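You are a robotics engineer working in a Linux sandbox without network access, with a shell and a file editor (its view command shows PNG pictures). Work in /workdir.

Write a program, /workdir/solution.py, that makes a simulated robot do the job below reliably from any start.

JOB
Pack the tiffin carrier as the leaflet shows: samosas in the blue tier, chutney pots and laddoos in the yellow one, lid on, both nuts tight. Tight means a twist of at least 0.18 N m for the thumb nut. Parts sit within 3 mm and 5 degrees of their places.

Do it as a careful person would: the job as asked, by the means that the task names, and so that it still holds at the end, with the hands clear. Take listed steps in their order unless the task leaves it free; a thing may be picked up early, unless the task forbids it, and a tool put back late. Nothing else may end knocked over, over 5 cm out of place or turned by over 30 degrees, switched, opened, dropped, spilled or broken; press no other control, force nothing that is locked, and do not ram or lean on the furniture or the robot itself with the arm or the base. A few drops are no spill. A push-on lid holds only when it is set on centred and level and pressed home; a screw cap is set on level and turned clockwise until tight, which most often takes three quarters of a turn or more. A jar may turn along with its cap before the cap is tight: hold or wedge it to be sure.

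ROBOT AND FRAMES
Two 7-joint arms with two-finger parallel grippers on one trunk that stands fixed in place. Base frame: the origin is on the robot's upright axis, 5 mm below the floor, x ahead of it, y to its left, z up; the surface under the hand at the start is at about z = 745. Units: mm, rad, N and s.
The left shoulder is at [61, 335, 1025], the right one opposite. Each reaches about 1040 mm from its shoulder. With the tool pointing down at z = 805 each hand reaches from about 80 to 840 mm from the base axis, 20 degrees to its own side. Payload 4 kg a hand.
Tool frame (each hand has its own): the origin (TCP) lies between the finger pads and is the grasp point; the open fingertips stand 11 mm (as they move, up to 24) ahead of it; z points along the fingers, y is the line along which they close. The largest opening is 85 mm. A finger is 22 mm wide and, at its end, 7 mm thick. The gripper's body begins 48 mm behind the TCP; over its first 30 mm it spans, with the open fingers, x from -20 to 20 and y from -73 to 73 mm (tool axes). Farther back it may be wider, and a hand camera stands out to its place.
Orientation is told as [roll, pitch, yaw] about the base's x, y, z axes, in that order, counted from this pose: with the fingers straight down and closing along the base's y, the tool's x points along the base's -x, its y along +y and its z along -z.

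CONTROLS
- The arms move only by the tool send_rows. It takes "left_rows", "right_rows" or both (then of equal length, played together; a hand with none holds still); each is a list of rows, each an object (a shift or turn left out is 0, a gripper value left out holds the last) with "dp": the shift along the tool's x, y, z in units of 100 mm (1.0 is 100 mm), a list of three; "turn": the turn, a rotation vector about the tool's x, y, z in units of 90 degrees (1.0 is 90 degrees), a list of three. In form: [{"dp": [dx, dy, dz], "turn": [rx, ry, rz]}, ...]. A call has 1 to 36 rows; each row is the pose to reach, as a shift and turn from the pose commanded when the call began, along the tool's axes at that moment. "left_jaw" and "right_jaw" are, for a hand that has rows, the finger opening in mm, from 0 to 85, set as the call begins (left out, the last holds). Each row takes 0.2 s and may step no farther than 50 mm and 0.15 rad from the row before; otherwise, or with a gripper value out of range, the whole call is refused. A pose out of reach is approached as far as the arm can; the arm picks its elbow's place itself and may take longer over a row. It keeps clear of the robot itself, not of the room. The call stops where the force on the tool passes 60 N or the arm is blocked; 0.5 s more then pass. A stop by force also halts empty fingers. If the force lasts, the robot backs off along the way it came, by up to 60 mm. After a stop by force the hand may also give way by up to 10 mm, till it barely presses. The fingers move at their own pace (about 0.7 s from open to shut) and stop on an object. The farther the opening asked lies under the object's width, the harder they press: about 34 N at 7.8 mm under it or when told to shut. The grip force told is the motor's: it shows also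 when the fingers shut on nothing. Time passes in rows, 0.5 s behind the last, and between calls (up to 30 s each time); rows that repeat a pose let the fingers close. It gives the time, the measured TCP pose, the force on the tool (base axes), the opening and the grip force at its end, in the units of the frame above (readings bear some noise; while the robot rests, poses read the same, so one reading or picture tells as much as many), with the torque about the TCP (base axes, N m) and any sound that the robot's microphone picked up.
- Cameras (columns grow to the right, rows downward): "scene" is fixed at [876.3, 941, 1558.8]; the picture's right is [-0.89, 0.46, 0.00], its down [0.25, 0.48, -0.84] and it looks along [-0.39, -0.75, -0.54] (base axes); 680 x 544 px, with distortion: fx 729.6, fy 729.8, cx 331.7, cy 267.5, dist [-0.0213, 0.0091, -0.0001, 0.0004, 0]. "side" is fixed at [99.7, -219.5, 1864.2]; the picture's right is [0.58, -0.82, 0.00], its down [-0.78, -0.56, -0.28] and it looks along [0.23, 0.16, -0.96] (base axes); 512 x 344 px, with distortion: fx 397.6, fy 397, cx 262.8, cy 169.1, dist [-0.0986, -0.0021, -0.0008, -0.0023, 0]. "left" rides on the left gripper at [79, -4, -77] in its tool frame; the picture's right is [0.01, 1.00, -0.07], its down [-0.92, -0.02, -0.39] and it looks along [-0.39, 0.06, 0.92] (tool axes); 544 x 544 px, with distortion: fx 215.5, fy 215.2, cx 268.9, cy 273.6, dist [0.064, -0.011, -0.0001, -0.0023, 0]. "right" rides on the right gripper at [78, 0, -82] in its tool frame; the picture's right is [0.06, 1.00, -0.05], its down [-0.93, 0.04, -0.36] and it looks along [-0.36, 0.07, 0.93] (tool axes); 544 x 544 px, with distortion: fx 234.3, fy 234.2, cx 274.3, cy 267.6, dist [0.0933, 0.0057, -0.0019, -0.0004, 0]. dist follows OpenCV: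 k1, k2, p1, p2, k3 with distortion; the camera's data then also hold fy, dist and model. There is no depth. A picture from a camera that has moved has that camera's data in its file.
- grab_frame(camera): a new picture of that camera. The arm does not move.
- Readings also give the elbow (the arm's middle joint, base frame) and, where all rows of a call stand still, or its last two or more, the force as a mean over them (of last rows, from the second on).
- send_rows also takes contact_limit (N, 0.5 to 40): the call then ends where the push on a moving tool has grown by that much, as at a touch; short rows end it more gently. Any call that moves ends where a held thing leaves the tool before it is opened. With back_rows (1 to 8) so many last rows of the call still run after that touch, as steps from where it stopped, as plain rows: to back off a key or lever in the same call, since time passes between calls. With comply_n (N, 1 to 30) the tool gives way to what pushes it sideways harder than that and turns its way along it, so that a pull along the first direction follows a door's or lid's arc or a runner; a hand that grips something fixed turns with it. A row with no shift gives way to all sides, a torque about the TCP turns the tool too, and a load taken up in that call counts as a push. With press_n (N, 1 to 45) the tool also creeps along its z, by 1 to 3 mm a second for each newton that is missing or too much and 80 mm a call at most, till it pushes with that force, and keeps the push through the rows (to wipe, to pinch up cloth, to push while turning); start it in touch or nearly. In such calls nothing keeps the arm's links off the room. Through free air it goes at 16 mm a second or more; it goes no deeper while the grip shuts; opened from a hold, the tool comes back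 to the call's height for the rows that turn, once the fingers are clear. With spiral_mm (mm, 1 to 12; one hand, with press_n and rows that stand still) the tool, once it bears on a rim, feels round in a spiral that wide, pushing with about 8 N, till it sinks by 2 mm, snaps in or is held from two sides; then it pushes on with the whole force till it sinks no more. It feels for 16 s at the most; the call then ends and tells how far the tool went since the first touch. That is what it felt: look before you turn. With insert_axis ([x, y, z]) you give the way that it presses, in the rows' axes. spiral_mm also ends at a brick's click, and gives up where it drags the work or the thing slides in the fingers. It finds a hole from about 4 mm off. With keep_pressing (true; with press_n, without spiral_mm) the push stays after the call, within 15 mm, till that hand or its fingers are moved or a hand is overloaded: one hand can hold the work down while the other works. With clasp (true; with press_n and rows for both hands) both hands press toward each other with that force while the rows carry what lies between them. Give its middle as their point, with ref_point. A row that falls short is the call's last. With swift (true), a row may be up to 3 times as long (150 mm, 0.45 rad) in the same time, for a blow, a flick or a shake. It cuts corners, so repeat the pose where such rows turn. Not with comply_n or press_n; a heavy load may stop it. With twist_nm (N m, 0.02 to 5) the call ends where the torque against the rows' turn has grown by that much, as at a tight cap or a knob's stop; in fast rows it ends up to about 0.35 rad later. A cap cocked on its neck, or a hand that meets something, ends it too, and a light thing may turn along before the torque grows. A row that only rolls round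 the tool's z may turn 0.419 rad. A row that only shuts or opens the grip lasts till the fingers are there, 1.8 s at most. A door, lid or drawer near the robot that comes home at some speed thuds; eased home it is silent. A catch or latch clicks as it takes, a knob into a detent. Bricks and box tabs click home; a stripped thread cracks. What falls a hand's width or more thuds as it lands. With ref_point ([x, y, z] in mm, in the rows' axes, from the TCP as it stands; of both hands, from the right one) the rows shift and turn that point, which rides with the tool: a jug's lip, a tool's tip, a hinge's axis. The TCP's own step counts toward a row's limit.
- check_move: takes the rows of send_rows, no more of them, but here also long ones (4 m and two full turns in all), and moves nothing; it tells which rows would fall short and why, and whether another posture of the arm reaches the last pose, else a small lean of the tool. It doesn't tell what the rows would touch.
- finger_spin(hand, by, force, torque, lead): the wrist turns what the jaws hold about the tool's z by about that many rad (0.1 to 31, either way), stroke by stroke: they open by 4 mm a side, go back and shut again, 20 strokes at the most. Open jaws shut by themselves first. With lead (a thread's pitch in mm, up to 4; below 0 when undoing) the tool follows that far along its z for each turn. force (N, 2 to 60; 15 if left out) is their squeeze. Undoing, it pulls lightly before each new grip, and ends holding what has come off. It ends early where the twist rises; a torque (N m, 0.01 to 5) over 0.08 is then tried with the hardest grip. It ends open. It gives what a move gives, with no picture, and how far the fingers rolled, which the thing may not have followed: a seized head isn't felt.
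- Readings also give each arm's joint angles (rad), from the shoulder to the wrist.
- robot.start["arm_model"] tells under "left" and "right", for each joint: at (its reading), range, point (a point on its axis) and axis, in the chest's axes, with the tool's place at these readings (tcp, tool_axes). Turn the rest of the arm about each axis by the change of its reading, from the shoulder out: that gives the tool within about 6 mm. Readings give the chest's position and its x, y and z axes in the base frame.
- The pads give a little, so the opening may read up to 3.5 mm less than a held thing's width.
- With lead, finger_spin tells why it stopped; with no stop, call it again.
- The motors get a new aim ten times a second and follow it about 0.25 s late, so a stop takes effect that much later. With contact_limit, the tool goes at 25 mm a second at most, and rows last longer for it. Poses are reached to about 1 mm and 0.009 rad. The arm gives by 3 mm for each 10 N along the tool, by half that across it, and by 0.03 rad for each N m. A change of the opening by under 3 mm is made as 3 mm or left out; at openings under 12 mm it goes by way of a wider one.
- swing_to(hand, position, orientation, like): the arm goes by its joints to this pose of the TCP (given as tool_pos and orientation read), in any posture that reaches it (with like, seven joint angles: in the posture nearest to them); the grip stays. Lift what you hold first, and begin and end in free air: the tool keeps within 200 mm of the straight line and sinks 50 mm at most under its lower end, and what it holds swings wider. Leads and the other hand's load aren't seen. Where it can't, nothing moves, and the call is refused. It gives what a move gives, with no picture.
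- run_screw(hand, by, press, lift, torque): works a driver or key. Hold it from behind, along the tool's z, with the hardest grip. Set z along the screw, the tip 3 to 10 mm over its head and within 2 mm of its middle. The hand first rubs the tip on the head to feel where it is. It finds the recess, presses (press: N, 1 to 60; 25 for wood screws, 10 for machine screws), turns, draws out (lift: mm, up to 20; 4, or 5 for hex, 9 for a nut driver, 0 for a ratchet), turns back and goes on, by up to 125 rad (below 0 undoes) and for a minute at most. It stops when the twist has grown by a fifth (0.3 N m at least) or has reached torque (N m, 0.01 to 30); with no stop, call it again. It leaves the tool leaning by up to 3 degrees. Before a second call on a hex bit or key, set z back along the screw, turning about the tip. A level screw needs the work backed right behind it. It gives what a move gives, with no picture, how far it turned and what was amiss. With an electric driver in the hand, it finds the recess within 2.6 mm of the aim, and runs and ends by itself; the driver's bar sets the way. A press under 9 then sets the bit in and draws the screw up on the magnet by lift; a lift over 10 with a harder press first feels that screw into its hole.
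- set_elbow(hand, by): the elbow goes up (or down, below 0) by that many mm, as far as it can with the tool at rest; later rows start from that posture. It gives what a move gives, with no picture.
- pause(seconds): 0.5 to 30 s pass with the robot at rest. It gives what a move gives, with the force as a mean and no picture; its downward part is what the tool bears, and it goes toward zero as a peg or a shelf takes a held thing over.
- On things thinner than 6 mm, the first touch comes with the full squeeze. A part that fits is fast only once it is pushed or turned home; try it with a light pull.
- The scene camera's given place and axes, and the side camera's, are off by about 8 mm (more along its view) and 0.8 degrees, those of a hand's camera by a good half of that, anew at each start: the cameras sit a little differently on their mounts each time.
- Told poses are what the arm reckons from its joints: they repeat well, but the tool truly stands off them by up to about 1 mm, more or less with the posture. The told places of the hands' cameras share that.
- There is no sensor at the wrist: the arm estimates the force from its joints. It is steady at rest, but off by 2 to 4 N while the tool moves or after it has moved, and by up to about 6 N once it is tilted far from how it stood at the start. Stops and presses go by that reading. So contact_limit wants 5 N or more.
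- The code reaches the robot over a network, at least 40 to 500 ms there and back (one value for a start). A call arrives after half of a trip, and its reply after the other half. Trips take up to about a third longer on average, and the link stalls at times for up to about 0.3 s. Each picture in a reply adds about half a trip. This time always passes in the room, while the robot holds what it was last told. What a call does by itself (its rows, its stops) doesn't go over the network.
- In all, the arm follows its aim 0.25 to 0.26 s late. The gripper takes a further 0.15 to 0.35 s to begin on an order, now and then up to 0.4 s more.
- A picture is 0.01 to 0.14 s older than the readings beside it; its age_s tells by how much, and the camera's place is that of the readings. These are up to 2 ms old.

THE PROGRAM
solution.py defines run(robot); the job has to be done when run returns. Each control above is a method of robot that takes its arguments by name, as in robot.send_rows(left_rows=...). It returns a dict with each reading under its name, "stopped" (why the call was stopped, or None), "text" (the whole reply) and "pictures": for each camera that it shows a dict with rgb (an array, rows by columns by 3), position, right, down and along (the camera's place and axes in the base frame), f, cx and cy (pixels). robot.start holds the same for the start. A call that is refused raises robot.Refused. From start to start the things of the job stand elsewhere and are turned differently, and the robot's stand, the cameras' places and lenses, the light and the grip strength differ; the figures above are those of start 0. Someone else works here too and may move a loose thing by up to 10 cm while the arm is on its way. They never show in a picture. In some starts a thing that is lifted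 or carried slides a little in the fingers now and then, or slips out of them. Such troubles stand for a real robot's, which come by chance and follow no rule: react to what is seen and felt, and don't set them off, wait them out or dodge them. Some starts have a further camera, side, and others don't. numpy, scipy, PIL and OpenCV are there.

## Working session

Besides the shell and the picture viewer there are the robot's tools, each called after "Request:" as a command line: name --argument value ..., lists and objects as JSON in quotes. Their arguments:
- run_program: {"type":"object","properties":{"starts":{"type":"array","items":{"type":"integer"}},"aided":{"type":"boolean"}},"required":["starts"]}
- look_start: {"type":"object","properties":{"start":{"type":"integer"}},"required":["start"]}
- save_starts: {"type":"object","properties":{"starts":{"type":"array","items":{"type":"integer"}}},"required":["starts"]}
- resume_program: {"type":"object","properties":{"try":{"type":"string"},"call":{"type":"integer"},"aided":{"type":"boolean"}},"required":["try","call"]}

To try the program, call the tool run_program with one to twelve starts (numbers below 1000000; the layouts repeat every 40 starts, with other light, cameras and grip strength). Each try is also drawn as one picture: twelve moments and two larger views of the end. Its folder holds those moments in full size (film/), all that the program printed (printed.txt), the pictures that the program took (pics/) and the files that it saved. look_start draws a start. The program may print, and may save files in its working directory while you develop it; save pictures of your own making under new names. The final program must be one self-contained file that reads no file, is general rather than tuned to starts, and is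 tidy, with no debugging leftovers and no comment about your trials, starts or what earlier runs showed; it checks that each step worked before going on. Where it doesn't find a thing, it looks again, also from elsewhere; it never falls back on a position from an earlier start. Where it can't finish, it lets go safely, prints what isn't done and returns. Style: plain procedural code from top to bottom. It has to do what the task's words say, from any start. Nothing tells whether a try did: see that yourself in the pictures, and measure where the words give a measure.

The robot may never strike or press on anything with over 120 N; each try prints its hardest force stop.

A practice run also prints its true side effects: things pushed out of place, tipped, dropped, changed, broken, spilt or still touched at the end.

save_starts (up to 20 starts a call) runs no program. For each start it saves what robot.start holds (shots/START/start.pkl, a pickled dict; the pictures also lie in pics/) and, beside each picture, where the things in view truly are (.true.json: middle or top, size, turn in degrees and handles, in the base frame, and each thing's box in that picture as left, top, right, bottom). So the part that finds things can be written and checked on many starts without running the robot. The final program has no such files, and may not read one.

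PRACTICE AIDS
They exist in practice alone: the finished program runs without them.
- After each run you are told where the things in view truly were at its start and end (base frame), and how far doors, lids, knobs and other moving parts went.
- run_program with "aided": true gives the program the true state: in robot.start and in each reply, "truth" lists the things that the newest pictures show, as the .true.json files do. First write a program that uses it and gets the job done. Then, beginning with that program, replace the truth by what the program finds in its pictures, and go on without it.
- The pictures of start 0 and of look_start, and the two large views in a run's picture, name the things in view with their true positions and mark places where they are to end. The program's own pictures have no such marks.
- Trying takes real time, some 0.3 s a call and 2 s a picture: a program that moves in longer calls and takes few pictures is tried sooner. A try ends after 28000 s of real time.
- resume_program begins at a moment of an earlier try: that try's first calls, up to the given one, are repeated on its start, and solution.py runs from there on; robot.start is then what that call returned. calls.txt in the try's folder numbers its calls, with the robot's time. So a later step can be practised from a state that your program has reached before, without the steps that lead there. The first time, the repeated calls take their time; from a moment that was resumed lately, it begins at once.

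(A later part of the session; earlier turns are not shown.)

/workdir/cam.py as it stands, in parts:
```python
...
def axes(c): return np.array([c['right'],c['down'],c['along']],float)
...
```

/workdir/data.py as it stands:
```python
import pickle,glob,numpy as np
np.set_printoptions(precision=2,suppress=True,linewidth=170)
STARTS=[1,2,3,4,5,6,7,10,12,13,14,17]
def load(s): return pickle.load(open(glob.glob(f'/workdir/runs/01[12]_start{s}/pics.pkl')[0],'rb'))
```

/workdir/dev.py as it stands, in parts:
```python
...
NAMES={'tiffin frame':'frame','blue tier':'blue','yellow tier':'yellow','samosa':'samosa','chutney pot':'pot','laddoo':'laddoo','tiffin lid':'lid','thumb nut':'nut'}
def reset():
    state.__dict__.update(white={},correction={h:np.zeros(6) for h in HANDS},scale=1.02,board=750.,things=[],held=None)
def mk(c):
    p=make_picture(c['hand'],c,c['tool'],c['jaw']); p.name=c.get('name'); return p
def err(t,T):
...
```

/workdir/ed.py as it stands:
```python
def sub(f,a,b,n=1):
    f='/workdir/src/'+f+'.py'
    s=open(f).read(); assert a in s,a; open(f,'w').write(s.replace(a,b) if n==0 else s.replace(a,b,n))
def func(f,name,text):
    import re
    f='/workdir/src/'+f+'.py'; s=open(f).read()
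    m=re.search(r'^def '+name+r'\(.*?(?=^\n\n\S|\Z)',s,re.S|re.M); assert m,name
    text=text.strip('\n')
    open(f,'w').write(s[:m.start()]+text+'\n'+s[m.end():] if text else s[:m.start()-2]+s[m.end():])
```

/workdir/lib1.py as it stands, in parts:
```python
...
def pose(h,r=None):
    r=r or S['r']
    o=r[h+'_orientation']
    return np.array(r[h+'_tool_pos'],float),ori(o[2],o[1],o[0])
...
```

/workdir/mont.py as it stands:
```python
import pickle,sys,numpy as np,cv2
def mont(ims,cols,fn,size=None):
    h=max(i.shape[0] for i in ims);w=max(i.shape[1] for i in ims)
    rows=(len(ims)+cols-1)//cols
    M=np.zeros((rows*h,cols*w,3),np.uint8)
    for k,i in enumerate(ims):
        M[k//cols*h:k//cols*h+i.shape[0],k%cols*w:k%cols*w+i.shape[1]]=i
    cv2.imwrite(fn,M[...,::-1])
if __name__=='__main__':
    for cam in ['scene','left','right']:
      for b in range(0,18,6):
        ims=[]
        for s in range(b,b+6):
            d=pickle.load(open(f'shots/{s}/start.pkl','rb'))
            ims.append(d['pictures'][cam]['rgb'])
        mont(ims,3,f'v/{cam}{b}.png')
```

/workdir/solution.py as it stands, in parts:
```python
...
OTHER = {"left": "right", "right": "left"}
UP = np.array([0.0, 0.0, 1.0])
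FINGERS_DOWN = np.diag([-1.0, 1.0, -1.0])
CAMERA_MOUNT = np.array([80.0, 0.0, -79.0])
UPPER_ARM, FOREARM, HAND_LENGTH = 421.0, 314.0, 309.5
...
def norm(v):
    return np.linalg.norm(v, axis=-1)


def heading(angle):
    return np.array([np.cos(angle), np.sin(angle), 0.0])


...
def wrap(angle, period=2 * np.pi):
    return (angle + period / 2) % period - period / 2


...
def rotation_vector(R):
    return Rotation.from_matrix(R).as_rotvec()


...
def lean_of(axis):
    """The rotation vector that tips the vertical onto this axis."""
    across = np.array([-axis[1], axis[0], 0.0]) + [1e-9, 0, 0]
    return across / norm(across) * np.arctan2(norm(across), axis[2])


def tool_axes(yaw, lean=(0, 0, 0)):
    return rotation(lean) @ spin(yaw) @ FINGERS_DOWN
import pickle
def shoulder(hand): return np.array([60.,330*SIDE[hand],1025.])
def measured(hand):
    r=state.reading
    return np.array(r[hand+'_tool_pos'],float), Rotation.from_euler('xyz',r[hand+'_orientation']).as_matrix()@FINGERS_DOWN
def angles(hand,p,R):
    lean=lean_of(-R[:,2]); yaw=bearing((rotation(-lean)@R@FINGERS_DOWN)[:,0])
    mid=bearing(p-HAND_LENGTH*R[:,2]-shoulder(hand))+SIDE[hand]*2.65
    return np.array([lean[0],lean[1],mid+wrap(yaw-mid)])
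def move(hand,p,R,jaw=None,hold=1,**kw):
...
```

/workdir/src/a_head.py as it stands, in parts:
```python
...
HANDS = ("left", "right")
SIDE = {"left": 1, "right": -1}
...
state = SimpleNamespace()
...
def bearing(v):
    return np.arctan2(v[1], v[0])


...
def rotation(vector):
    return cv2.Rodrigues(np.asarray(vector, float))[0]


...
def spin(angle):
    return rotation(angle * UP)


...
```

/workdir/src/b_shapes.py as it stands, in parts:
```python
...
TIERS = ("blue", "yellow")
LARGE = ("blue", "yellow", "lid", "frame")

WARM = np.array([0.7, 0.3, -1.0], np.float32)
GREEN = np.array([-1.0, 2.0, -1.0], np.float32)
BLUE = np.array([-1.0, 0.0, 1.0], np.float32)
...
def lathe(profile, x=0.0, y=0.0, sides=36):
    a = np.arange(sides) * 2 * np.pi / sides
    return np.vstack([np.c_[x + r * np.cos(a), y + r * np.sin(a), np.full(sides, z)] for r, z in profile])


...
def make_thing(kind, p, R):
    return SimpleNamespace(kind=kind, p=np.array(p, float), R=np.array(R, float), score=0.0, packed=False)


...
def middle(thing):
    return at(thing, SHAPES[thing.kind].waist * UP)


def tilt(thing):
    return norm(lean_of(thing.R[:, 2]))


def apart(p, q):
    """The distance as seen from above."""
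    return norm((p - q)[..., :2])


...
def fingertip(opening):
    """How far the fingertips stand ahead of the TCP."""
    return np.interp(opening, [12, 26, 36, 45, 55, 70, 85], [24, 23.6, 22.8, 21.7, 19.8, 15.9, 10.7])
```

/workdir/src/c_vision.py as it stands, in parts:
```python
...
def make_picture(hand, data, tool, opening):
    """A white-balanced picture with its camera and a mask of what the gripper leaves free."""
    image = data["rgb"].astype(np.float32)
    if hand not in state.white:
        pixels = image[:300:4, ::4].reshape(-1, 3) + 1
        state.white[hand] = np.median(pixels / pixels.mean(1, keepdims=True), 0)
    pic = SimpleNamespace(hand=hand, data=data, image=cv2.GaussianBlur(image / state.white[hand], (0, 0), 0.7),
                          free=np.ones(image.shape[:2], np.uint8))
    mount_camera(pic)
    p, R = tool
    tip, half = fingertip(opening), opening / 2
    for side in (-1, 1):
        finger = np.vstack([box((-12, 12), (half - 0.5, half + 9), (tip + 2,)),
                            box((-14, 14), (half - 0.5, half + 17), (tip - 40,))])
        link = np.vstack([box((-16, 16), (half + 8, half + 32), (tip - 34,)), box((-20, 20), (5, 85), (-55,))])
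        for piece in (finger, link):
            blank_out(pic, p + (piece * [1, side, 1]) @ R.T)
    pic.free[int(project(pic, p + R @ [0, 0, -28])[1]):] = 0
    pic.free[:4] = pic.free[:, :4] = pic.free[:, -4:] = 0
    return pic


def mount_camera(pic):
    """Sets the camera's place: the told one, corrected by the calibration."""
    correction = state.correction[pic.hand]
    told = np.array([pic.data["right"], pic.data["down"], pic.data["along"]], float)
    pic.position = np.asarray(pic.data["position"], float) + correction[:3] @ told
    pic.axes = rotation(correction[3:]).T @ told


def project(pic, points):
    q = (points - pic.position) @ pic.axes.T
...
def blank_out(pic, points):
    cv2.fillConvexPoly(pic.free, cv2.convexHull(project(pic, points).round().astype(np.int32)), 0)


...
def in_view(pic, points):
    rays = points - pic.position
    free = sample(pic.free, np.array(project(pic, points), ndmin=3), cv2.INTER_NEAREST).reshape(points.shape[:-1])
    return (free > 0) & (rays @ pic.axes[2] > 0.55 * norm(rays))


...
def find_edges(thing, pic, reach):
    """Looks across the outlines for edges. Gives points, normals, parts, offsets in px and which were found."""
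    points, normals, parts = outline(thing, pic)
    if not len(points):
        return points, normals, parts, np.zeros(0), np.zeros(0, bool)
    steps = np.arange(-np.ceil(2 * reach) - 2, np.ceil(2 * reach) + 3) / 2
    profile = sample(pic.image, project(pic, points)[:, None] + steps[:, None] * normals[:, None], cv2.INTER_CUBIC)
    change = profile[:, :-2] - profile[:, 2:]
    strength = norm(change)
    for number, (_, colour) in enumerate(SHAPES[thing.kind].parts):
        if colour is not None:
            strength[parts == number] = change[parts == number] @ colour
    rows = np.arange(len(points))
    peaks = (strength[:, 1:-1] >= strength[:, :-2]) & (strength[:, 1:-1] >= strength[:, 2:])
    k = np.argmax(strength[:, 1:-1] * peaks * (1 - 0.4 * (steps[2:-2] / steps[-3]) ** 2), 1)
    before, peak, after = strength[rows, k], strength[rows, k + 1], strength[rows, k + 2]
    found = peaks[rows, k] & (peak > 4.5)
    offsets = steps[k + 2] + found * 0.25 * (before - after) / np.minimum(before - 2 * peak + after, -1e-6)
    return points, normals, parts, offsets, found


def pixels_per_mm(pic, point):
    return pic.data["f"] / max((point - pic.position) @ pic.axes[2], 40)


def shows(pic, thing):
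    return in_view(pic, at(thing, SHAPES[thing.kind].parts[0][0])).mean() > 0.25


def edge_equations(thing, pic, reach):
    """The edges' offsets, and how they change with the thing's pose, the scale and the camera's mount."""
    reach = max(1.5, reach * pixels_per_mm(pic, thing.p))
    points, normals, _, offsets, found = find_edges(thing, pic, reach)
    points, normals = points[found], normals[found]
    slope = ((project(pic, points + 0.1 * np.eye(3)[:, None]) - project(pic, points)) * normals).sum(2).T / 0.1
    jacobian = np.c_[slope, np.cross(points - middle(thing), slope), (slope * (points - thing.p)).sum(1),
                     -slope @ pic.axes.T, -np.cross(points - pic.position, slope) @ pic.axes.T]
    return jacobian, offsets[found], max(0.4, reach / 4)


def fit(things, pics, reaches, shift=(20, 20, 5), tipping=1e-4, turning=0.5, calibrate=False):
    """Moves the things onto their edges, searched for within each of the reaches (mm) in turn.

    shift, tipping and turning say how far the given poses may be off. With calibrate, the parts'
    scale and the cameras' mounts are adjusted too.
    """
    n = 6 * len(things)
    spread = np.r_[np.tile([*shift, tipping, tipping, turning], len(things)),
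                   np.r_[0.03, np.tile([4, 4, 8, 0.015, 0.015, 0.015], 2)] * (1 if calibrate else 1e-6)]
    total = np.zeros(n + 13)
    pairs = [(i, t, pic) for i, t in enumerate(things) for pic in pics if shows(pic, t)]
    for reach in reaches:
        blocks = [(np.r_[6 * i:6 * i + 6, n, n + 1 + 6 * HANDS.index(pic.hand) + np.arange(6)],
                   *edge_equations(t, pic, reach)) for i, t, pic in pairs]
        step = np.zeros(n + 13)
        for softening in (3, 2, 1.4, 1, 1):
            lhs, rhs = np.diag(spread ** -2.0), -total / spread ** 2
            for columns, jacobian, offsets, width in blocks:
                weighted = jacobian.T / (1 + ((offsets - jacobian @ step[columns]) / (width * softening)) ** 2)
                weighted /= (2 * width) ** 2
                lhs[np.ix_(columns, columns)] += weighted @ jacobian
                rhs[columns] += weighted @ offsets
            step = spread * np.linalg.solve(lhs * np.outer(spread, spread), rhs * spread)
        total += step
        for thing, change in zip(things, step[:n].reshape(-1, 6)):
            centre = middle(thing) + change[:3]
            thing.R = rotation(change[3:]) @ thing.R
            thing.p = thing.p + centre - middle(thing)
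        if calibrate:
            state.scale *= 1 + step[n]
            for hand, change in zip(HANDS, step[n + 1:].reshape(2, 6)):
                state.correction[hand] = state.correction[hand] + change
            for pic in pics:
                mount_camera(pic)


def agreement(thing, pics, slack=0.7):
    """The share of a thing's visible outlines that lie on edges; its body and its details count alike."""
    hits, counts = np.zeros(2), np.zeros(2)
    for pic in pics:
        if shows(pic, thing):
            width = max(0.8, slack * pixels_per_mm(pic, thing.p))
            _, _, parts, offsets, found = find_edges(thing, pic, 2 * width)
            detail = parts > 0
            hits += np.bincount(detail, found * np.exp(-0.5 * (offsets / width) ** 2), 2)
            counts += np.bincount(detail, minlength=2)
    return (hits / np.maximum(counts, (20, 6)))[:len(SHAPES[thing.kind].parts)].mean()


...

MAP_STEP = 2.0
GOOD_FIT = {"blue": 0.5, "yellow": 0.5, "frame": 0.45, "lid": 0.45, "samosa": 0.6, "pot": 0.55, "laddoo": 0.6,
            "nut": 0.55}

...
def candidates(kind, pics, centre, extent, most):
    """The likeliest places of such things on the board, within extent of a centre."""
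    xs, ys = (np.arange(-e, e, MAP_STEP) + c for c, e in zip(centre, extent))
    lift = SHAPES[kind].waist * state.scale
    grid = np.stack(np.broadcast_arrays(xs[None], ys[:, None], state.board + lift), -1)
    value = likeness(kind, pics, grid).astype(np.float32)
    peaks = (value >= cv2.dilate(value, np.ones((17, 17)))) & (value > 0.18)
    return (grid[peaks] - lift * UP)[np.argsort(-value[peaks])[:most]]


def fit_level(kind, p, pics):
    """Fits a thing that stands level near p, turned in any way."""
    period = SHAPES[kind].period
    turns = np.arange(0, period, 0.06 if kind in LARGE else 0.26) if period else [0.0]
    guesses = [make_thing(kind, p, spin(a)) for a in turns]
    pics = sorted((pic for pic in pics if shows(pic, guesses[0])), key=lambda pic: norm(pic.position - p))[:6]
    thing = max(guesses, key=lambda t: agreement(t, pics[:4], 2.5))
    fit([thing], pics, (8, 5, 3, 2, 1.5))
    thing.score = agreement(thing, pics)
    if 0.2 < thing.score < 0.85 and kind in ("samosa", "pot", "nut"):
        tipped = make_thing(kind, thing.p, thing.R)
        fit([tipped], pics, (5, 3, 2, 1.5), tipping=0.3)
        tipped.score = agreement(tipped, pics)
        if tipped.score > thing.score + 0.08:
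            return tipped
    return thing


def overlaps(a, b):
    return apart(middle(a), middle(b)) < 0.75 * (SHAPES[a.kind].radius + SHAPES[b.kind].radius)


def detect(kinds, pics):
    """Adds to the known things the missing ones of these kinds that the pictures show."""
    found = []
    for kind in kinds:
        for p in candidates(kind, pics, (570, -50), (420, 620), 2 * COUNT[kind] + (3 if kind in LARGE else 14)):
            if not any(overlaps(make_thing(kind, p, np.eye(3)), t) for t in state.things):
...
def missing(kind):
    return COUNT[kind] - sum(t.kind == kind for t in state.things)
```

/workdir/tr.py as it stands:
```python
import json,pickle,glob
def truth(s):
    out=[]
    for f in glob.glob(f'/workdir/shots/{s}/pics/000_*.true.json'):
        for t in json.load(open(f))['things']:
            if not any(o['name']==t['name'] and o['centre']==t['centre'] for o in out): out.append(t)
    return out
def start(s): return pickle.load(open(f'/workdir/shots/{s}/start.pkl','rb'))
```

View /workdir/v/a.png

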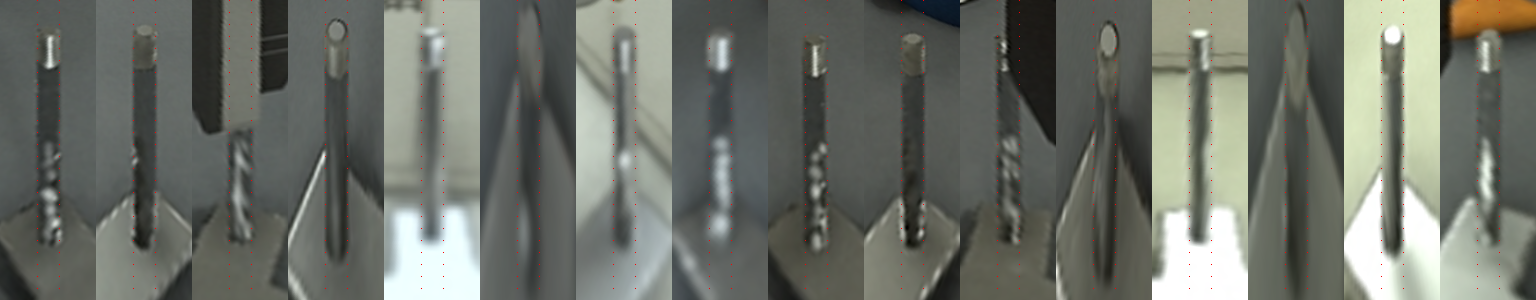

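```bash
cd /workdir; python3 - <<'EOF'
from ed import *
f='c_vision'
sub(f,'free=np.ones(image.shape[:2], np.uint8))','free=np.ones(image.shape[:2], np.uint8), arm_error=np.zeros(6))')
sub(f,'correction = state.correction[pic.hand]\n','correction = state.correction[pic.hand] + pic.arm_error\n')
func(f,'edge_equations','''
def edge_equations(thing, pic, reach):
    """The edges' offsets, and how they change with the thing's pose, the scale and the camera's place."""
    reach = max(1.5, reach * pixels_per_mm(pic, thing.p))
    points, normals, _, offsets, found = find_edges(thing, pic, reach)
    points, normals = points[found], normals[found]
    slope = ((project(pic, points + 0.1 * np.eye(3)[:, None]) - project(pic, points)) * normals).sum(2).T / 0.1
    camera = -np.c_[slope @ pic.axes.T, np.cross(points - pic.position, slope) @ pic.axes.T]
    jacobian = np.c_[slope, np.cross(points - middle(thing), slope), (slope * (points - thing.p)).sum(1), camera, camera]
    return jacobian, offsets[found], max(0.4, reach / 4)
''')
func(f,'fit','''
def fit(things, pics, reaches, shift=(20, 20, 5), tipping=1e-4, turning=0.5, calibrate=False):
    """Moves the things onto their edges, searched for within each of the reaches (mm) in turn.

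    shift, tipping and turning say how far the given poses may be off. With calibrate, the parts'
    scale, the cameras' mounts and the arm's error in each picture are adjusted too.
    """
    n = 6 * len(things)
    shared = np.r_[0.03, np.tile([4, 4, 8, 0.01, 0.01, 0.01], 2), np.tile(np.repeat(ARM, 3), len(pics))]
    spread = np.r_[np.tile([*shift, tipping, tipping, turning], len(things)), shared * (1 if calibrate else 1e-6)]
    total = np.zeros(len(spread))
    six = np.arange(6)
    pairs = [(np.r_[6 * i + six, n, n + 1 + 6 * HANDS.index(pic.hand) + six, n + 13 + 6 * j + six], t, pic)
             for i, t in enumerate(things) for j, pic in enumerate(pics) if shows(pic, t)]
    for reach in reaches:
        blocks = [(columns, *edge_equations(t, pic, reach)) for columns, t, pic in pairs]
        step = np.zeros(len(spread))
        for softening in (3, 2, 1.4, 1, 1):
            lhs, rhs = np.diag(spread ** -2.0), -total / spread ** 2
            for columns, jacobian, offsets, width in blocks:
                weighted = jacobian.T / (1 + ((offsets - jacobian @ step[columns]) / (width * softening)) ** 2)
                weighted /= (2 * width) ** 2
                lhs[np.ix_(columns, columns)] += weighted @ jacobian
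                rhs[columns] += weighted @ offsets
            step = spread * np.linalg.solve(lhs * np.outer(spread, spread), rhs * spread)
        total += step
        for thing, change in zip(things, step[:n].reshape(-1, 6)):
            centre = middle(thing) + change[:3]
            thing.R = rotation(change[3:]) @ thing.R
            thing.p = thing.p + centre - middle(thing)
        if calibrate:
            state.scale *= 1 + step[n]
            changes = step[n + 1:].reshape(-1, 6)
            for hand, change in zip(HANDS, changes):
                state.correction[hand] += change
            for pic, change in zip(pics, changes[2:]):
                pic.arm_error += change
                mount_camera(pic)
''')
EOF
cat > t2.py <<'EOF'
from dev import *
import dev
from tr import truth
for arm in ((1e-3,1e-6),(.4,.001),(.6,.002))[int(sys.argv[1])::2]:
  dev.ARM=arm; print(arm); R=[]
  for s in STARTS:
    state.__dict__.update(pickle.load(open(f'v/state{s}.pkl','rb'))); T=truth(s)
    al=[mk(c) for c in load(s) if c['name'] in ('survey','cal')]
    fit(state.things,al,(4,3,2,1.5,1.5),calibrate=True)
    sc=np.mean([agreement(t,al) for t in state.things]); dz=np.median([err(t,T)[2] for t in state.things])
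    P=[mk(c) for c in load(s) if c['name']=='frame']
    if not P: continue
    t=the('frame'); fit([t],P,(4,3,1.5))
    A=np.radians(np.arange(-4,4.1,.5)); t.R=spin(A[np.argmax([agreement(make_thing('frame',t.p,spin(a)@t.R),P) for a in A])])@t.R; fit([t],P,(1.5,1,1)); e=err(t,T)[:4]; o=[]
    for p in P:
        u=make_thing('frame',t.p,t.R); fit([u],[p],(2,1.5,1,1),shift=(20,20,.01)); o.append(err(u,T)[:2]-e[:2])
    E=[]
    for k in ('samosa','pot','nut','laddoo'):
        Q=[mk(c) for c in load(s) if c['name']==k][-2:]
        u=min((x for x in state.things if x.kind==k),key=lambda x:apart(x.p,Q[1].position)); fit([u],Q,(3,2,1.5,1.5)); 
        if err(u,T)[5]==0: E.append(err(u,T)[:3])
    R.append([np.sqrt(np.mean(np.square(o))),*np.sqrt(np.mean(np.square(E),0))])
    if s in (2,13): print(s,'%.2f %.2f dz %.1f'%(sc,agreement(t,P),dz),e,np.array(R[-1]),state.correction['right']*[1,1,1,1e3,1e3,1e3],np.std([p.arm_error for p in al],0)*[1,1,1,1e3,1e3,1e3])
  print(np.sqrt(np.mean(np.square(R),0)),np.max(R,0))
EOF
export OMP_NUM_THREADS=1; python3 t2.py 0 > v/o1 & python3 t2.py 1 > v/o2; wait; cat v/o1 v/o2
```

```text
(0.001, 1e-06)
2 0.84 0.75 dz 0.0 [ 0.64 -0.74  0.69  0.02] [0.26 0.86 0.76 0.76] [ 1.48  0.53  1.84  3.27 -6.76  5.82] [0. 0. 0. 0. 0. 0.]
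13 0.75 0.71 dz -0.7 [ 2.87 -0.09  0.65 -0.28] [0.37 1.89 0.97 0.68] [ 0.94  2.64  4.38 -0.79  4.1  -4.43] [0. 0. 0. 0. 0. 0.]
[0.2  0.77 0.59 0.85] [0.37 1.89 0.97 1.46]
(0.6, 0.002)
2 0.87 0.71 dz 0.3 [ 0.63 -0.74  0.36  0.05] [0.4  0.84 0.73 0.65] [ 1.74  0.17  1.94  2.63 -7.13  5.83] [0.27 0.16 0.27 1.15 0.8  0.7 ]
13 0.86 0.67 dz -0.2 [ 2.79 -0.04  0.89  0.06] [0.5  1.96 0.94 0.71] [ 1.02  1.81  4.47 -3.4   5.73 -5.33] [0.26 0.31 0.4  1.96 1.72 0.89]
[0.26 0.79 0.59 0.89] [0.5  1.96 0.94 1.53]
(0.4, 0.001)
2 0.87 0.72 dz 0.2 [ 0.63 -0.75  0.31  0.05] [0.38 0.84 0.74 0.61] [ 1.71  0.12  2.06  2.46 -7.02  5.75] [0.19 0.16 0.24 0.61 0.47 0.56]
13 0.86 0.67 dz -0.4 [2.73 0.02 0.78 0.13] [0.54 1.97 0.95 0.64] [ 0.91  1.7   4.77 -3.57  6.59 -5.92] [0.28 0.35 0.38 1.25 1.17 0.63]
[0.25 0.79 0.59 0.86] [0.54 1.97 0.95 1.56]
```

```bash
cd /workdir; python3 - <<'EOF'
from ed import *
f='c_vision'
sub(f,'free=np.ones(image.shape[:2], np.uint8), arm_error=np.zeros(6))','free=np.ones(image.shape[:2], np.uint8), tcp=tool[0],\n                          arm=spin(bearing(tool[0] - SHOULDER[hand])))')
func(f,'mount_camera','''
def mount_camera(pic):
    """Sets the camera's place: the told one, corrected for the errors of its mount and of the arm."""
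    mount_shift, mount_turn, arm_shift, arm_turn = state.correction[pic.hand]
    told = np.array([pic.data["right"], pic.data["down"], pic.data["along"]], float)
    sag = rotation(pic.arm @ arm_turn)
    pic.position = pic.tcp + arm_shift + sag @ (pic.data["position"] + mount_shift @ told - pic.tcp)
    pic.axes = rotation(mount_turn).T @ told @ sag.T
''')
func(f,'edge_equations','''
def edge_equations(thing, pic, reach):
    """The edges' offsets, and how they change with the thing's pose, the scale and the camera's corrections."""
    reach = max(1.5, reach * pixels_per_mm(pic, thing.p))
    points, normals, _, offsets, found = find_edges(thing, pic, reach)
    points, normals = points[found], normals[found]
    slope = ((project(pic, points + 0.1 * np.eye(3)[:, None]) - project(pic, points)) * normals).sum(2).T / 0.1
    jacobian = np.c_[slope, np.cross(points - middle(thing), slope), (slope * (points - thing.p)).sum(1),
                     -slope @ pic.axes.T, -np.cross(points - pic.position, slope) @ pic.axes.T,
                     -slope, -np.cross(points - pic.tcp, slope) @ pic.arm]
    return jacobian, offsets[found], max(0.4, reach / 4)
''')
sub(f,"scale, the cameras' mounts and the arm's error in each picture are adjusted too.","scale and the cameras' corrections are adjusted too.")
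sub(f,"np.tile([4, 4, 8, 0.01, 0.01, 0.01], 2), np.tile(np.repeat(ARM, 3), len(pics))]","np.tile([4, 4, 8, 0.01, 0.01, 0.01, *ARM], 2)]")
sub(f,'''    six = np.arange(6)
    pairs = [(np.r_[6 * i + six, n, n + 1 + 6 * HANDS.index(pic.hand) + six, n + 13 + 6 * j + six], t, pic)
             for i, t in enumerate(things) for j, pic in enumerate(pics) if shows(pic, t)]
''','''    pairs = [(np.r_[6 * i:6 * i + 6, n, n + 1 + 12 * HANDS.index(pic.hand) + np.arange(12)], t, pic)
             for i, t in enumerate(things) for pic in pics if shows(pic, t)]
''')
sub(f,'''            changes = step[n + 1:].reshape(-1, 6)
            for hand, change in zip(HANDS, changes):
                state.correction[hand] += change
            for pic, change in zip(pics, changes[2:]):
                pic.arm_error += change
''','''            for hand, change in zip(HANDS, step[n + 1:].reshape(2, 4, 3)):
                state.correction[hand] += change
            for pic in pics:
''')
sub('a_head','UP = ','SHOULDER = {hand: np.array([60.0, 330.0 * SIDE[hand], 1025.0]) for hand in HANDS}\nUP = ')
EOF
sed -i 's/np.zeros(6)/np.zeros((4,3))/' dev.py
python3 - <<'EOF'
s=open('/workdir/t2.py').read()
s=s.replace("((1e-3,1e-6),(.4,.001),(.6,.002))","((1e-3,1e-3,1e-3,.003,.003,1e-5),(.8,.8,.8,.003,.003,1e-5))").replace("T=truth(s)\n","T=truth(s)\n    state.correction={h:np.r_[c,np.zeros(6)].reshape(4,3) for h,c in state.correction.items()}\n")
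s=s.replace("state.correction['right']*[1,1,1,1e3,1e3,1e3],np.std([p.arm_error for p in al],0)*[1,1,1,1e3,1e3,1e3]","*[(c*[[1],[1e3],[1],[1e3]]).ravel().round(1) for c in state.correction.values()]").replace("(2,13)","(2,13,10,7)")
open('/workdir/t2.py','w').write(s)
EOF
export OMP_NUM_THREADS=1; python3 t2.py 0 > v/o1 & python3 t2.py 1 > v/o2; wait; cat v/o1 v/o2
```

```text
(0.001, 0.001, 0.001, 0.003, 0.003, 1e-05)
2 0.85 0.75 dz 0.1 [ 0.48 -0.81  0.66  0.  ] [0.25 0.69 0.72 0.69] [-1.3  0.3 -4.9 -3.1  4.9  4.3 -0.  -0.   0.  -1.2  1.4  0. ] [ 1.4  0.4  1.8  2.7 -6.5  5.8  0.   0.  -0.   0.   1.3 -0. ]
7 0.86 0.79 dz 0.1 [ 0.06 -0.68  0.7  -0.34] [0.1  0.55 0.53 0.39] [ 3.7  0.4  5.   0.4 -0.2 -1.7  0.  -0.  -0.   1.5 -2.7  0. ] [-3.9  6.   4.8 -0.  -7.3  6.2 -0.   0.   0.   1.1 -0.7  0. ]
13 0.79 0.66 dz -0.4 [ 2.19 -0.24  0.85  0.04] [0.53 1.21 0.7  0.67] [-0.8 -1.3 -4.5 -3.2 -1.9  0.8  0.  -0.  -0.   0.9 -1.   0. ] [  0.6  -0.4   4.1 -11.1   6.1  -4.   -0.    0.    0.    2.1   6.1   0. ]
[0.23 0.57 0.49 0.8 ] [0.53 1.21 0.73 1.52]
(0.8, 0.8, 0.8, 0.003, 0.003, 1e-05)
2 0.85 0.75 dz 0.2 [ 0.53 -0.72  0.62  0.02] [0.27 0.65 0.66 0.69] [-1.3  0.2 -4.6 -2.9  4.9  4.  -0.1 -0.1  0.3 -0.9  1.5  0. ] [ 1.4  0.5  1.6  2.5 -6.4  5.5  0.1  0.1 -0.4  0.2  1.7 -0. ]
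7 0.87 0.79 dz 0.3 [-0.37 -0.43  0.86 -0.46] [0.08 0.35 0.71 0.26] [ 3.5  0.4  4.5 -0.7 -0.2 -0.2  0.5 -0.4 -0.8  0.3 -0.6  0. ] [-4.   5.7  5.6 -0.  -7.3  7.4 -0.5  0.4  0.8 -0.1 -0.9  0. ]
13 0.79 0.68 dz -0.8 [ 1.61 -0.25  0.72  0.04] [0.45 1.23 0.75 0.51] [-0.7 -1.2 -4.6 -3.2 -2.4  1.7  0.8 -0.1 -0.6  0.3 -0.3 -0. ] [  0.8  -0.4   5.  -10.4   5.1  -2.4  -0.8   0.1   0.5   0.3   3.9   0. ]
[0.21 0.55 0.47 0.82] [0.45 1.23 0.75 1.74]
```

```bash
cd /workdir; cat > t3.py <<'EOF'
from dev import *
import dev
from tr import truth,start
dev.ARM=(.8,.8,.8,.003,.003,1e-5)
s=13
state.__dict__.update(pickle.load(open(f'v/state{s}.pkl','rb'))); T=truth(s)
state.correction={h:np.r_[c,np.zeros(6)].reshape(4,3) for h,c in state.correction.items()}
al=[mk(c) for c in load(s)]
fit(state.things,al,(4,3,2,1.5,1.5),calibrate=True)
print(*[(c*[[1],[1e3],[1],[1e3]]).ravel().round(1) for c in state.correction.values()])
for p in al:
    if p.hand=='left' and p.name!='cal': continue
    B=[edge_equations(t,p,3) for t in state.things if shows(p,t)]
    J=np.vstack([b[0] for b in B]); o=np.concatenate([b[1] for b in B]); w=1/(1+(o/.7)**2)
    Jr=J[:,10:13]
    for i in range(4):
        x=np.linalg.solve((Jr.T*w)@Jr,(Jr.T*w)@o); w=1/(1+((o-Jr@x)/.5)**2)
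    print(p.hand[0],p.name,len(o),'%.2f %.2f'%(np.median(abs(o)),np.median(abs(o-Jr@x))),x*1e3,(x@p.axes)*1e3,p.data.get('age_s'))
EOF
python3 t3.py
```

```text
[-1.2 -1.5 -4.6 -3.9 -1.5  2.   0.8 -0.2 -0.8 -0.6 -0.4 -0. ] [  0.4  -0.8   5.6 -10.3   5.6  -2.4  -0.8   0.2   0.8  -1.2   5.5   0. ]
l cal 1072 0.35 0.35 [ 0.02 -0.08  0.09] [-0.04 -0.03 -0.11] 0.049
l cal 479 0.36 0.33 [-0.38  0.27 -0.18] [ 0.41 -0.08  0.29] 0.027
l cal 465 0.30 0.30 [ 0.22 -0.39  0.86] [ 0.15  0.21 -0.93] 0.018
l cal 809 0.31 0.30 [-0.12 -0.08 -0.16] [0.12 0.18 0.01] 0.041
l cal 626 0.39 0.31 [-0.81  0.49 -0.02] [-0.9  -0.15  0.25] 0.019
r survey 847 0.76 0.36 [-2.67 -0.86  1.17] [-0.66 -2.57 -1.49] 0.041
r survey 534 0.52 0.30 [-1.41 -2.05  2.  ] [-1.01 -1.2  -2.78] 0.03
r survey 743 0.33 0.26 [ 0.24 -1.01  1.13] [-0.25  0.32 -1.48] 0.041
r survey 1082 0.38 0.31 [-1.26  0.24  0.71] [ 0.32 -1.34 -0.51] 0.038
r cal 764 0.94 0.54 [-3.12  2.04 -0.95] [ 1.19 -3.67 -0.01] 0.033
r cal 539 0.71 0.37 [1.87 2.46 1.06] [ 2.61 -1.94  0.37] 0.044
r cal 650 0.67 0.41 [ 3.61  0.6  -1.27] [ 1.59 -1.85  3.01] 0.022
r cal 706 0.49 0.30 [-1.15  1.38 -0.48] [-0.19  0.86  1.63] 0.035
r cal 547 0.60 0.29 [ 2.96  1.88 -1.66] [-2.96  0.62  2.44] 0.033
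r frame 699 0.40 0.38 [ 0.03 -0.35 -0.31] [-0.45  0.12  0.1 ] 0.015
r frame 537 0.57 0.33 [ 0.54 -1.49 -2.16] [1.84 1.61 1.1 ] 0.035
r frame 532 0.54 0.40 [ 1.35  1.76 -0.68] [-1.67  0.56  1.51] 0.021
r lid 389 0.28 0.23 [ 1.18 -0.75  0.06] [ 0.55  1.22 -0.41] 0.042
r lid 179 0.41 0.29 [ 1.83 -2.05  2.98] [ 1.85 -0.38 -3.59] 0.035
r yellow 443 0.32 0.26 [ 0.71  0.63 -1.14] [0.54 0.44 1.31] 0.018
r yellow 451 0.56 0.46 [ 0.93 -0.91  1.02] [ 0.98 -0.08 -1.33] 0.02
r samosa 461 0.44 0.26 [ 0.8  -1.12 -3.19] [-2.66  0.26  2.21] 0.033
r samosa 426 0.64 0.33 [-0.43 -2.18 -1.73] [-2.22  1.68  0.39] 0.025
r nut 481 0.51 0.26 [ 2.12 -0.08 -0.33] [0.79 1.98 0.27] 0.043
r nut 182 0.37 0.30 [ 1.35 -0.24  0.26] [ 1.34  0.18 -0.33] 0.046
```

```bash
cd /workdir; python3 - <<'EOF'
from ed import *
f='c_vision'
sub(f,'*ARM]','0.8, 0.8, 0.8, 0.003, 0.003, 1e-5]')
sub(f,'"lid": 0.45, "samosa": 0.6','"lid": 0.55, "samosa": 0.6')
sub(f,'''        if colour is not None:
            strength''','''        if colour is not None and not on_its_own_colour:
            strength''')
sub(f,'''    strength = norm(change)
''','''    strength = norm(change)
    on_its_own_colour = thing.kind in ("samosa", "laddoo", "nut") and any(
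        t.kind == "yellow" and apart(t.p, thing.p) < TIER_RADIUS for t in state.things)
''')
func(f,'fit_level','''
def nearest_pictures(thing, pics):
    return sorted((pic for pic in pics if shows(pic, thing)), key=lambda pic: norm(pic.position - thing.p))[:6]


def refined(guess, pics):
    """A fitted and scored copy of a guess. It stands level unless leaning fits clearly better."""
    pics = nearest_pictures(guess, pics)
    level = make_thing(guess.kind, guess.p, rotation(-lean_of(guess.R[:, 2])) @ guess.R)
    level.p += middle(guess) - middle(level)
    fit([level], pics, (8, 5, 3, 2, 1.5))
    if level.kind == "frame":
        fit_rods(level, pics, 20)
    level.score = agreement(level, pics)
    if level.score > 0.88 or level.score < 0.15 or level.kind in ("frame", "laddoo"):
        return level
    leaning = make_thing(guess.kind, *((guess.p, guess.R) if tilt(guess) > 0.05 else (level.p, level.R)))
    fit([leaning], pics, (8, 5, 3, 2, 1.5), shift=(20, 20, 20), tipping=0.3)
    leaning.score = agreement(leaning, pics)
    return leaning if leaning.score > level.score + 0.08 and tilt(leaning) > 0.04 else level


def fit_rods(frame, pics, play):
    """Fits the frame after a fine search over its turn, since one side of a rod looks like the other."""
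    guesses = [make_thing("frame", frame.p, spin(a) @ frame.R) for a in np.linspace(-1, 1, 17) * min(play, 6) / ROD_SPAN]
    frame.R = max(guesses, key=lambda t: agreement(t, pics)).R
    fit([frame], pics, (1.5, 1, 1), shift=(play, play, play), turning=play / ROD_SPAN)


def fitted_at(kind, p, pics):
    """Fits a thing that stands near p, turned in any way."""
    period = SHAPES[kind].period
    turns = np.arange(0, period, 0.06 if kind in LARGE else 0.26) if period else [0.0]
    guesses = [make_thing(kind, p, spin(a)) for a in turns]
    near = nearest_pictures(guesses[0], pics)[:3]
    return refined(max(guesses, key=lambda t: agreement(t, near, 2.5)), pics)
''')
func(f,'overlaps','''
def overlaps(a, b):
    """Whether two things would fill the same room. A small thing may lie in or on a large one."""
    if (a.kind in LARGE) != (b.kind in LARGE):
        small, large = (b, a) if a.kind in LARGE else (a, b)
        return large.kind in TIERS and abs(apart(small.p, large.p) - TIER_RADIUS) < 10 and small.p[2] < large.p[2] + 30
    near = apart(middle(a), middle(b)) < 0.7 * (SHAPES[a.kind].radius + SHAPES[b.kind].radius)
    return near and abs(a.p[2] - b.p[2]) < 25
''')
func(f,'detect','''
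def sightings(kind, pics, centre, extent, most, others):
    """Well-fitting things of a kind, within extent of a centre and at its height, where no others are."""
    found = []
    for p in candidates(kind, pics, centre, extent, most):
        if not any(overlaps(make_thing(kind, p, np.eye(3)), t) for t in others):
            thing = fitted_at(kind, p, pics)
            whole = any(in_view(pic, at(thing, SHAPES[kind].parts[0][0])).mean() > 0.7 for pic in pics)
            if whole and thing.score > GOOD_FIT[kind] and -16 < thing.p[2] - state.board < 130:
                found.append(thing)
    return [thing for thing in found if not any(overlaps(thing, t) for t in others)]


def detect(kinds, pics, height=0.0):
    """Adds to the known things the missing ones of these kinds that the pictures show."""
    centre = np.array([*WORK_MIDDLE, state.board + height])
    found = [thing for kind in kinds if missing(kind)
             for thing in sightings(kind, pics, centre, WORK_EXTENT, 5 if kind in LARGE else 22, state.things)]
    for thing in sorted(found, key=lambda t: -t.score):
        if missing(thing.kind) and not any(overlaps(thing, t) for t in state.things):
            state.things.append(thing)


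def locate(thing, pics):
    """Updates a known thing from new pictures, searching round its last place. Tells whether it was seen."""
    found = [refined(thing, pics)]
    if found[0].score < GOOD_FIT[thing.kind] + 0.05:
        others = [t for t in state.things if t is not thing and t is not state.held and not (t.packed and thing.packed)]
        found += sightings(thing.kind, pics, thing.p, (220, 220), 6, others)
    best = max(found, key=lambda t: t.score)
    if best.score < GOOD_FIT[thing.kind]:
        return False
    thing.p, thing.R, thing.score = best.p, best.R, best.score
    return True
''')
sub(f,'''"""The likeliest places of such things on the board, within extent of a centre."""''','''"""The likeliest places of such things, within extent of a centre and at its height."""''')
sub(f,'state.board + lift','centre[2] + lift')
sub(f,'MAP_STEP = 2.0\n','MAP_STEP = 2.0\nWORK_MIDDLE, WORK_EXTENT = (550.0, 0.0), (420.0, 680.0)\n')
sub('b_shapes','[-1.0, 2.0, -1.0]','[-1.6, 2.0, -0.4]')
sub('b_shapes','LARGE = (','SMALL = ("samosa", "pot", "laddoo", "nut")\nLARGE = (')
func('a_head','tool_axes','''
def tool_axes(yaw, lean=(0, 0, 0)):
    """The axes of a tool that points down, leans by a rotation vector and is then turned by yaw."""
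    return spin(yaw) @ rotation(lean) @ FINGERS_DOWN


def yaw_and_lean(R):
    lean = lean_of(-R[:, 2])
    yaw = bearing(rotation(-lean) @ -R[:, 0])
    return yaw, spin(-yaw) @ lean
''')
EOF
cat > src/d_motion.py <<'EOF'


# ---------------------------------------------------------------- moving the arms

PARK = {hand: np.array([270.0, 350.0 * SIDE[hand], 1060.0]) for hand in HANDS}


def measured(hand):
    angles = state.reading[hand + "_orientation"]
    return np.array(state.reading[hand + "_tool_pos"], float), Rotation.from_euler("xyz", angles).as_matrix() @ FINGERS_DOWN


def opening(hand):
    return state.reading[hand + "_grip_width"]


def squeeze(hand):
    return state.reading[hand + "_finger_force"]


def cruise_height():
    """The TCP height at which the hand, and anything in it, passes over the rods and the lid's handle."""
    return state.board + 36 + 132 * state.scale


def winding(hand, p, R, near=2.95):
    """How far the last joint is wound from its one end, 0 to 2 pi, with the tool in this pose."""
    turn = SIDE[hand] * (yaw_and_lean(R)[0] - bearing(p - HAND_LENGTH * R[:, 2] - SHOULDER[hand]))
    return near + wrap(turn - near)


def wound(hand, p, amount):
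    """The axes of the upright tool at p with this winding."""
    return tool_axes(bearing(p - SHOULDER[hand]) + SIDE[hand] * amount)


def reachable(hand, p, R):
    """Whether the arm takes this pose within its joints' ranges and clear of the other, parked hand."""
    wrist = p - HAND_LENGTH * R[:, 2]
    arm = wrist - SHOULDER[hand]
    length = norm(arm)
    if not 255 < length < 720 or apart(wrist, SHOULDER[hand]) < 170:
        return False
    slope = np.arcsin(arm[2] / length) - np.arccos((length ** 2 + FOREARM ** 2 - UPPER_ARM ** 2) / (2 * length * FOREARM))
    forearm = heading(bearing(arm)) * np.cos(slope) + UP * np.sin(slope)
    room = min(apart(p, PARK[OTHER[hand]]), apart(wrist, PARK[OTHER[hand]]))
    bend = np.arccos(np.clip(forearm @ R[:, 2], -1, 1))
    least_bend = 0.0 if R[2, 2] < -0.995 else 0.45
    return least_bend <= bend < 1.88 and room > 200 and 0.2 < winding(hand, p, R) < 5.65


def send(hand, poses, jaw=None, **options):
    """Sends the tool through these poses. Gives the reason if it was stopped."""
    if jaw is not None:
        options[hand + "_jaw"] = float(np.clip(jaw, 0, 85))
    for first in range(0, len(poses), 36):
        batch = poses[first:first + 36]
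        p0, R0 = state.aim[hand]
        options[hand + "_rows"] = [{"dp": ((p - p0) @ R0 / 100).tolist(),
                                    "turn": (rotation_vector(R0.T @ R) / (np.pi / 2)).tolist()} for p, R in batch]
        state.reading = state.robot.send_rows(**options)
        state.aim[hand] = batch[-1]
        if state.reading["stopped"] or "press_n" in options:
            state.aim[hand] = measured(hand)
            return state.reading["stopped"]
    return None


def line(start, end, step):
    """The poses along a straight move."""
    (p0, R0), (p1, R1) = start, end
    turn = rotation_vector(R1 @ R0.T)
    count = int(max(1, np.ceil(norm(p1 - p0) / step), np.ceil(norm(turn) / 0.14)))
    return [(p0 + (p1 - p0) * k / count, rotation(turn * k / count) @ R0) for k in range(1, count + 1)]


def move(hand, p, R=None, step=30, jaw=None, **options):
    """Moves straight, by step mm a row. Gives the reason if it was stopped."""
    R = state.aim[hand][1] if R is None else R
    return send(hand, line(state.aim[hand], (p, R), step) + [(p, R)], jaw, **options)


def move_by(hand, shift, step=30, **options):
    return move(hand, state.aim[hand][0] + shift, step=step, **options)


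def set_jaw(hand, jaw):
    send(hand, [state.aim[hand]] * 4, jaw)


def travel(hand, p, R, jaw=None):
    """Goes up, across above everything, and down to a pose. Tells whether it got there."""
    if OTHER[hand] not in state.resting:
        park(OTHER[hand])
    state.resting.discard(hand)
    return cross(hand, p, R, jaw)


def cross(hand, p, R, jaw=None):
    p0, R0 = state.aim[hand]
    (yaw0, lean0), (yaw1, lean1) = yaw_and_lean(R0), yaw_and_lean(R)
    now = winding(hand, p0, R0, np.pi - state.reading[hand + "_joint angles"][6])
    rough = SIDE[hand] * (winding(hand, p, R) - now)
    turn = rough + wrap(yaw1 - yaw0 - rough)
    a, b = (np.r_[q[:2], max(q[2], cruise_height())] for q in (p0, p))
    count = int(max(1, np.ceil(norm(b - a) / (35 if state.held else 48)), np.ceil((abs(turn) + norm(lean1 - lean0)) / 0.145)))
    poses = line((p0, R0), (a, R0), 30) + [(a, R0)] if a[2] > p0[2] + 1 else []
    poses += [(a + (b - a) * s, tool_axes(yaw0 + turn * s, lean0 + (lean1 - lean0) * s)) for s in np.arange(1, count + 1) / count]
    if b[2] > p[2] + 1:
        poses += [(b, R)] + line((b, R), (p, R), 25)
    stopped = send(hand, poses + [(p, R)], jaw)
    if arrived(hand, p, R):
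        return True
    state.aim[hand] = measured(hand)
    if not stopped:
        unwind(hand)
    return False


def arrived(hand, p, R):
    p1, R1 = measured(hand)
    return norm(p1 - p) < 6 and norm(rotation_vector(R1 @ R.T)) < 0.05


def unwind(hand):
    """Brings an arm that fell short back to its plain posture, with the elbow up."""
    move_by(hand, max(0, cruise_height() + 60 - state.aim[hand][0][2]) * UP)
    p = PARK[hand] + [100, 0, 0]
    try:
        state.reading = state.robot.swing_to(hand=hand, position=p.tolist(), orientation=[0, 0, SIDE[hand] * 1.0],
                                             like=[0, 0.2, 0, 1.8, 0, 1.15, np.pi - 1.0])
    except state.robot.Refused:
        pass
    state.aim[hand] = measured(hand)


def park(hand):
    cross(hand, PARK[hand], wound(hand, PARK[hand], 0.5))
    state.resting.add(hand)


def settle(hand, p, R, lever=0.0):
    """Puts the tool exactly over p. The joints stick a little, so it always comes in from the same side."""
    bias, twist = np.zeros(3), 0.0
    detour = spin(bearing(p - SHOULDER[hand])) @ [0, 4, 5]
    for _ in range(5):
        goal = (p + bias, spin(twist) @ R)
        aside = (goal[0] + detour, spin(0.03) @ goal[1])
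        send(hand, line(state.aim[hand], aside, 25) + [aside] + line(aside, goal, 3.5) + [goal])
        p1, R1 = measured(hand)
        error, turn = p - p1, rotation_vector(R @ R1.T)[2]
        if norm(error[:2]) + abs(turn) * lever < 0.45:
            break
        bias, twist = bias + error, twist + turn


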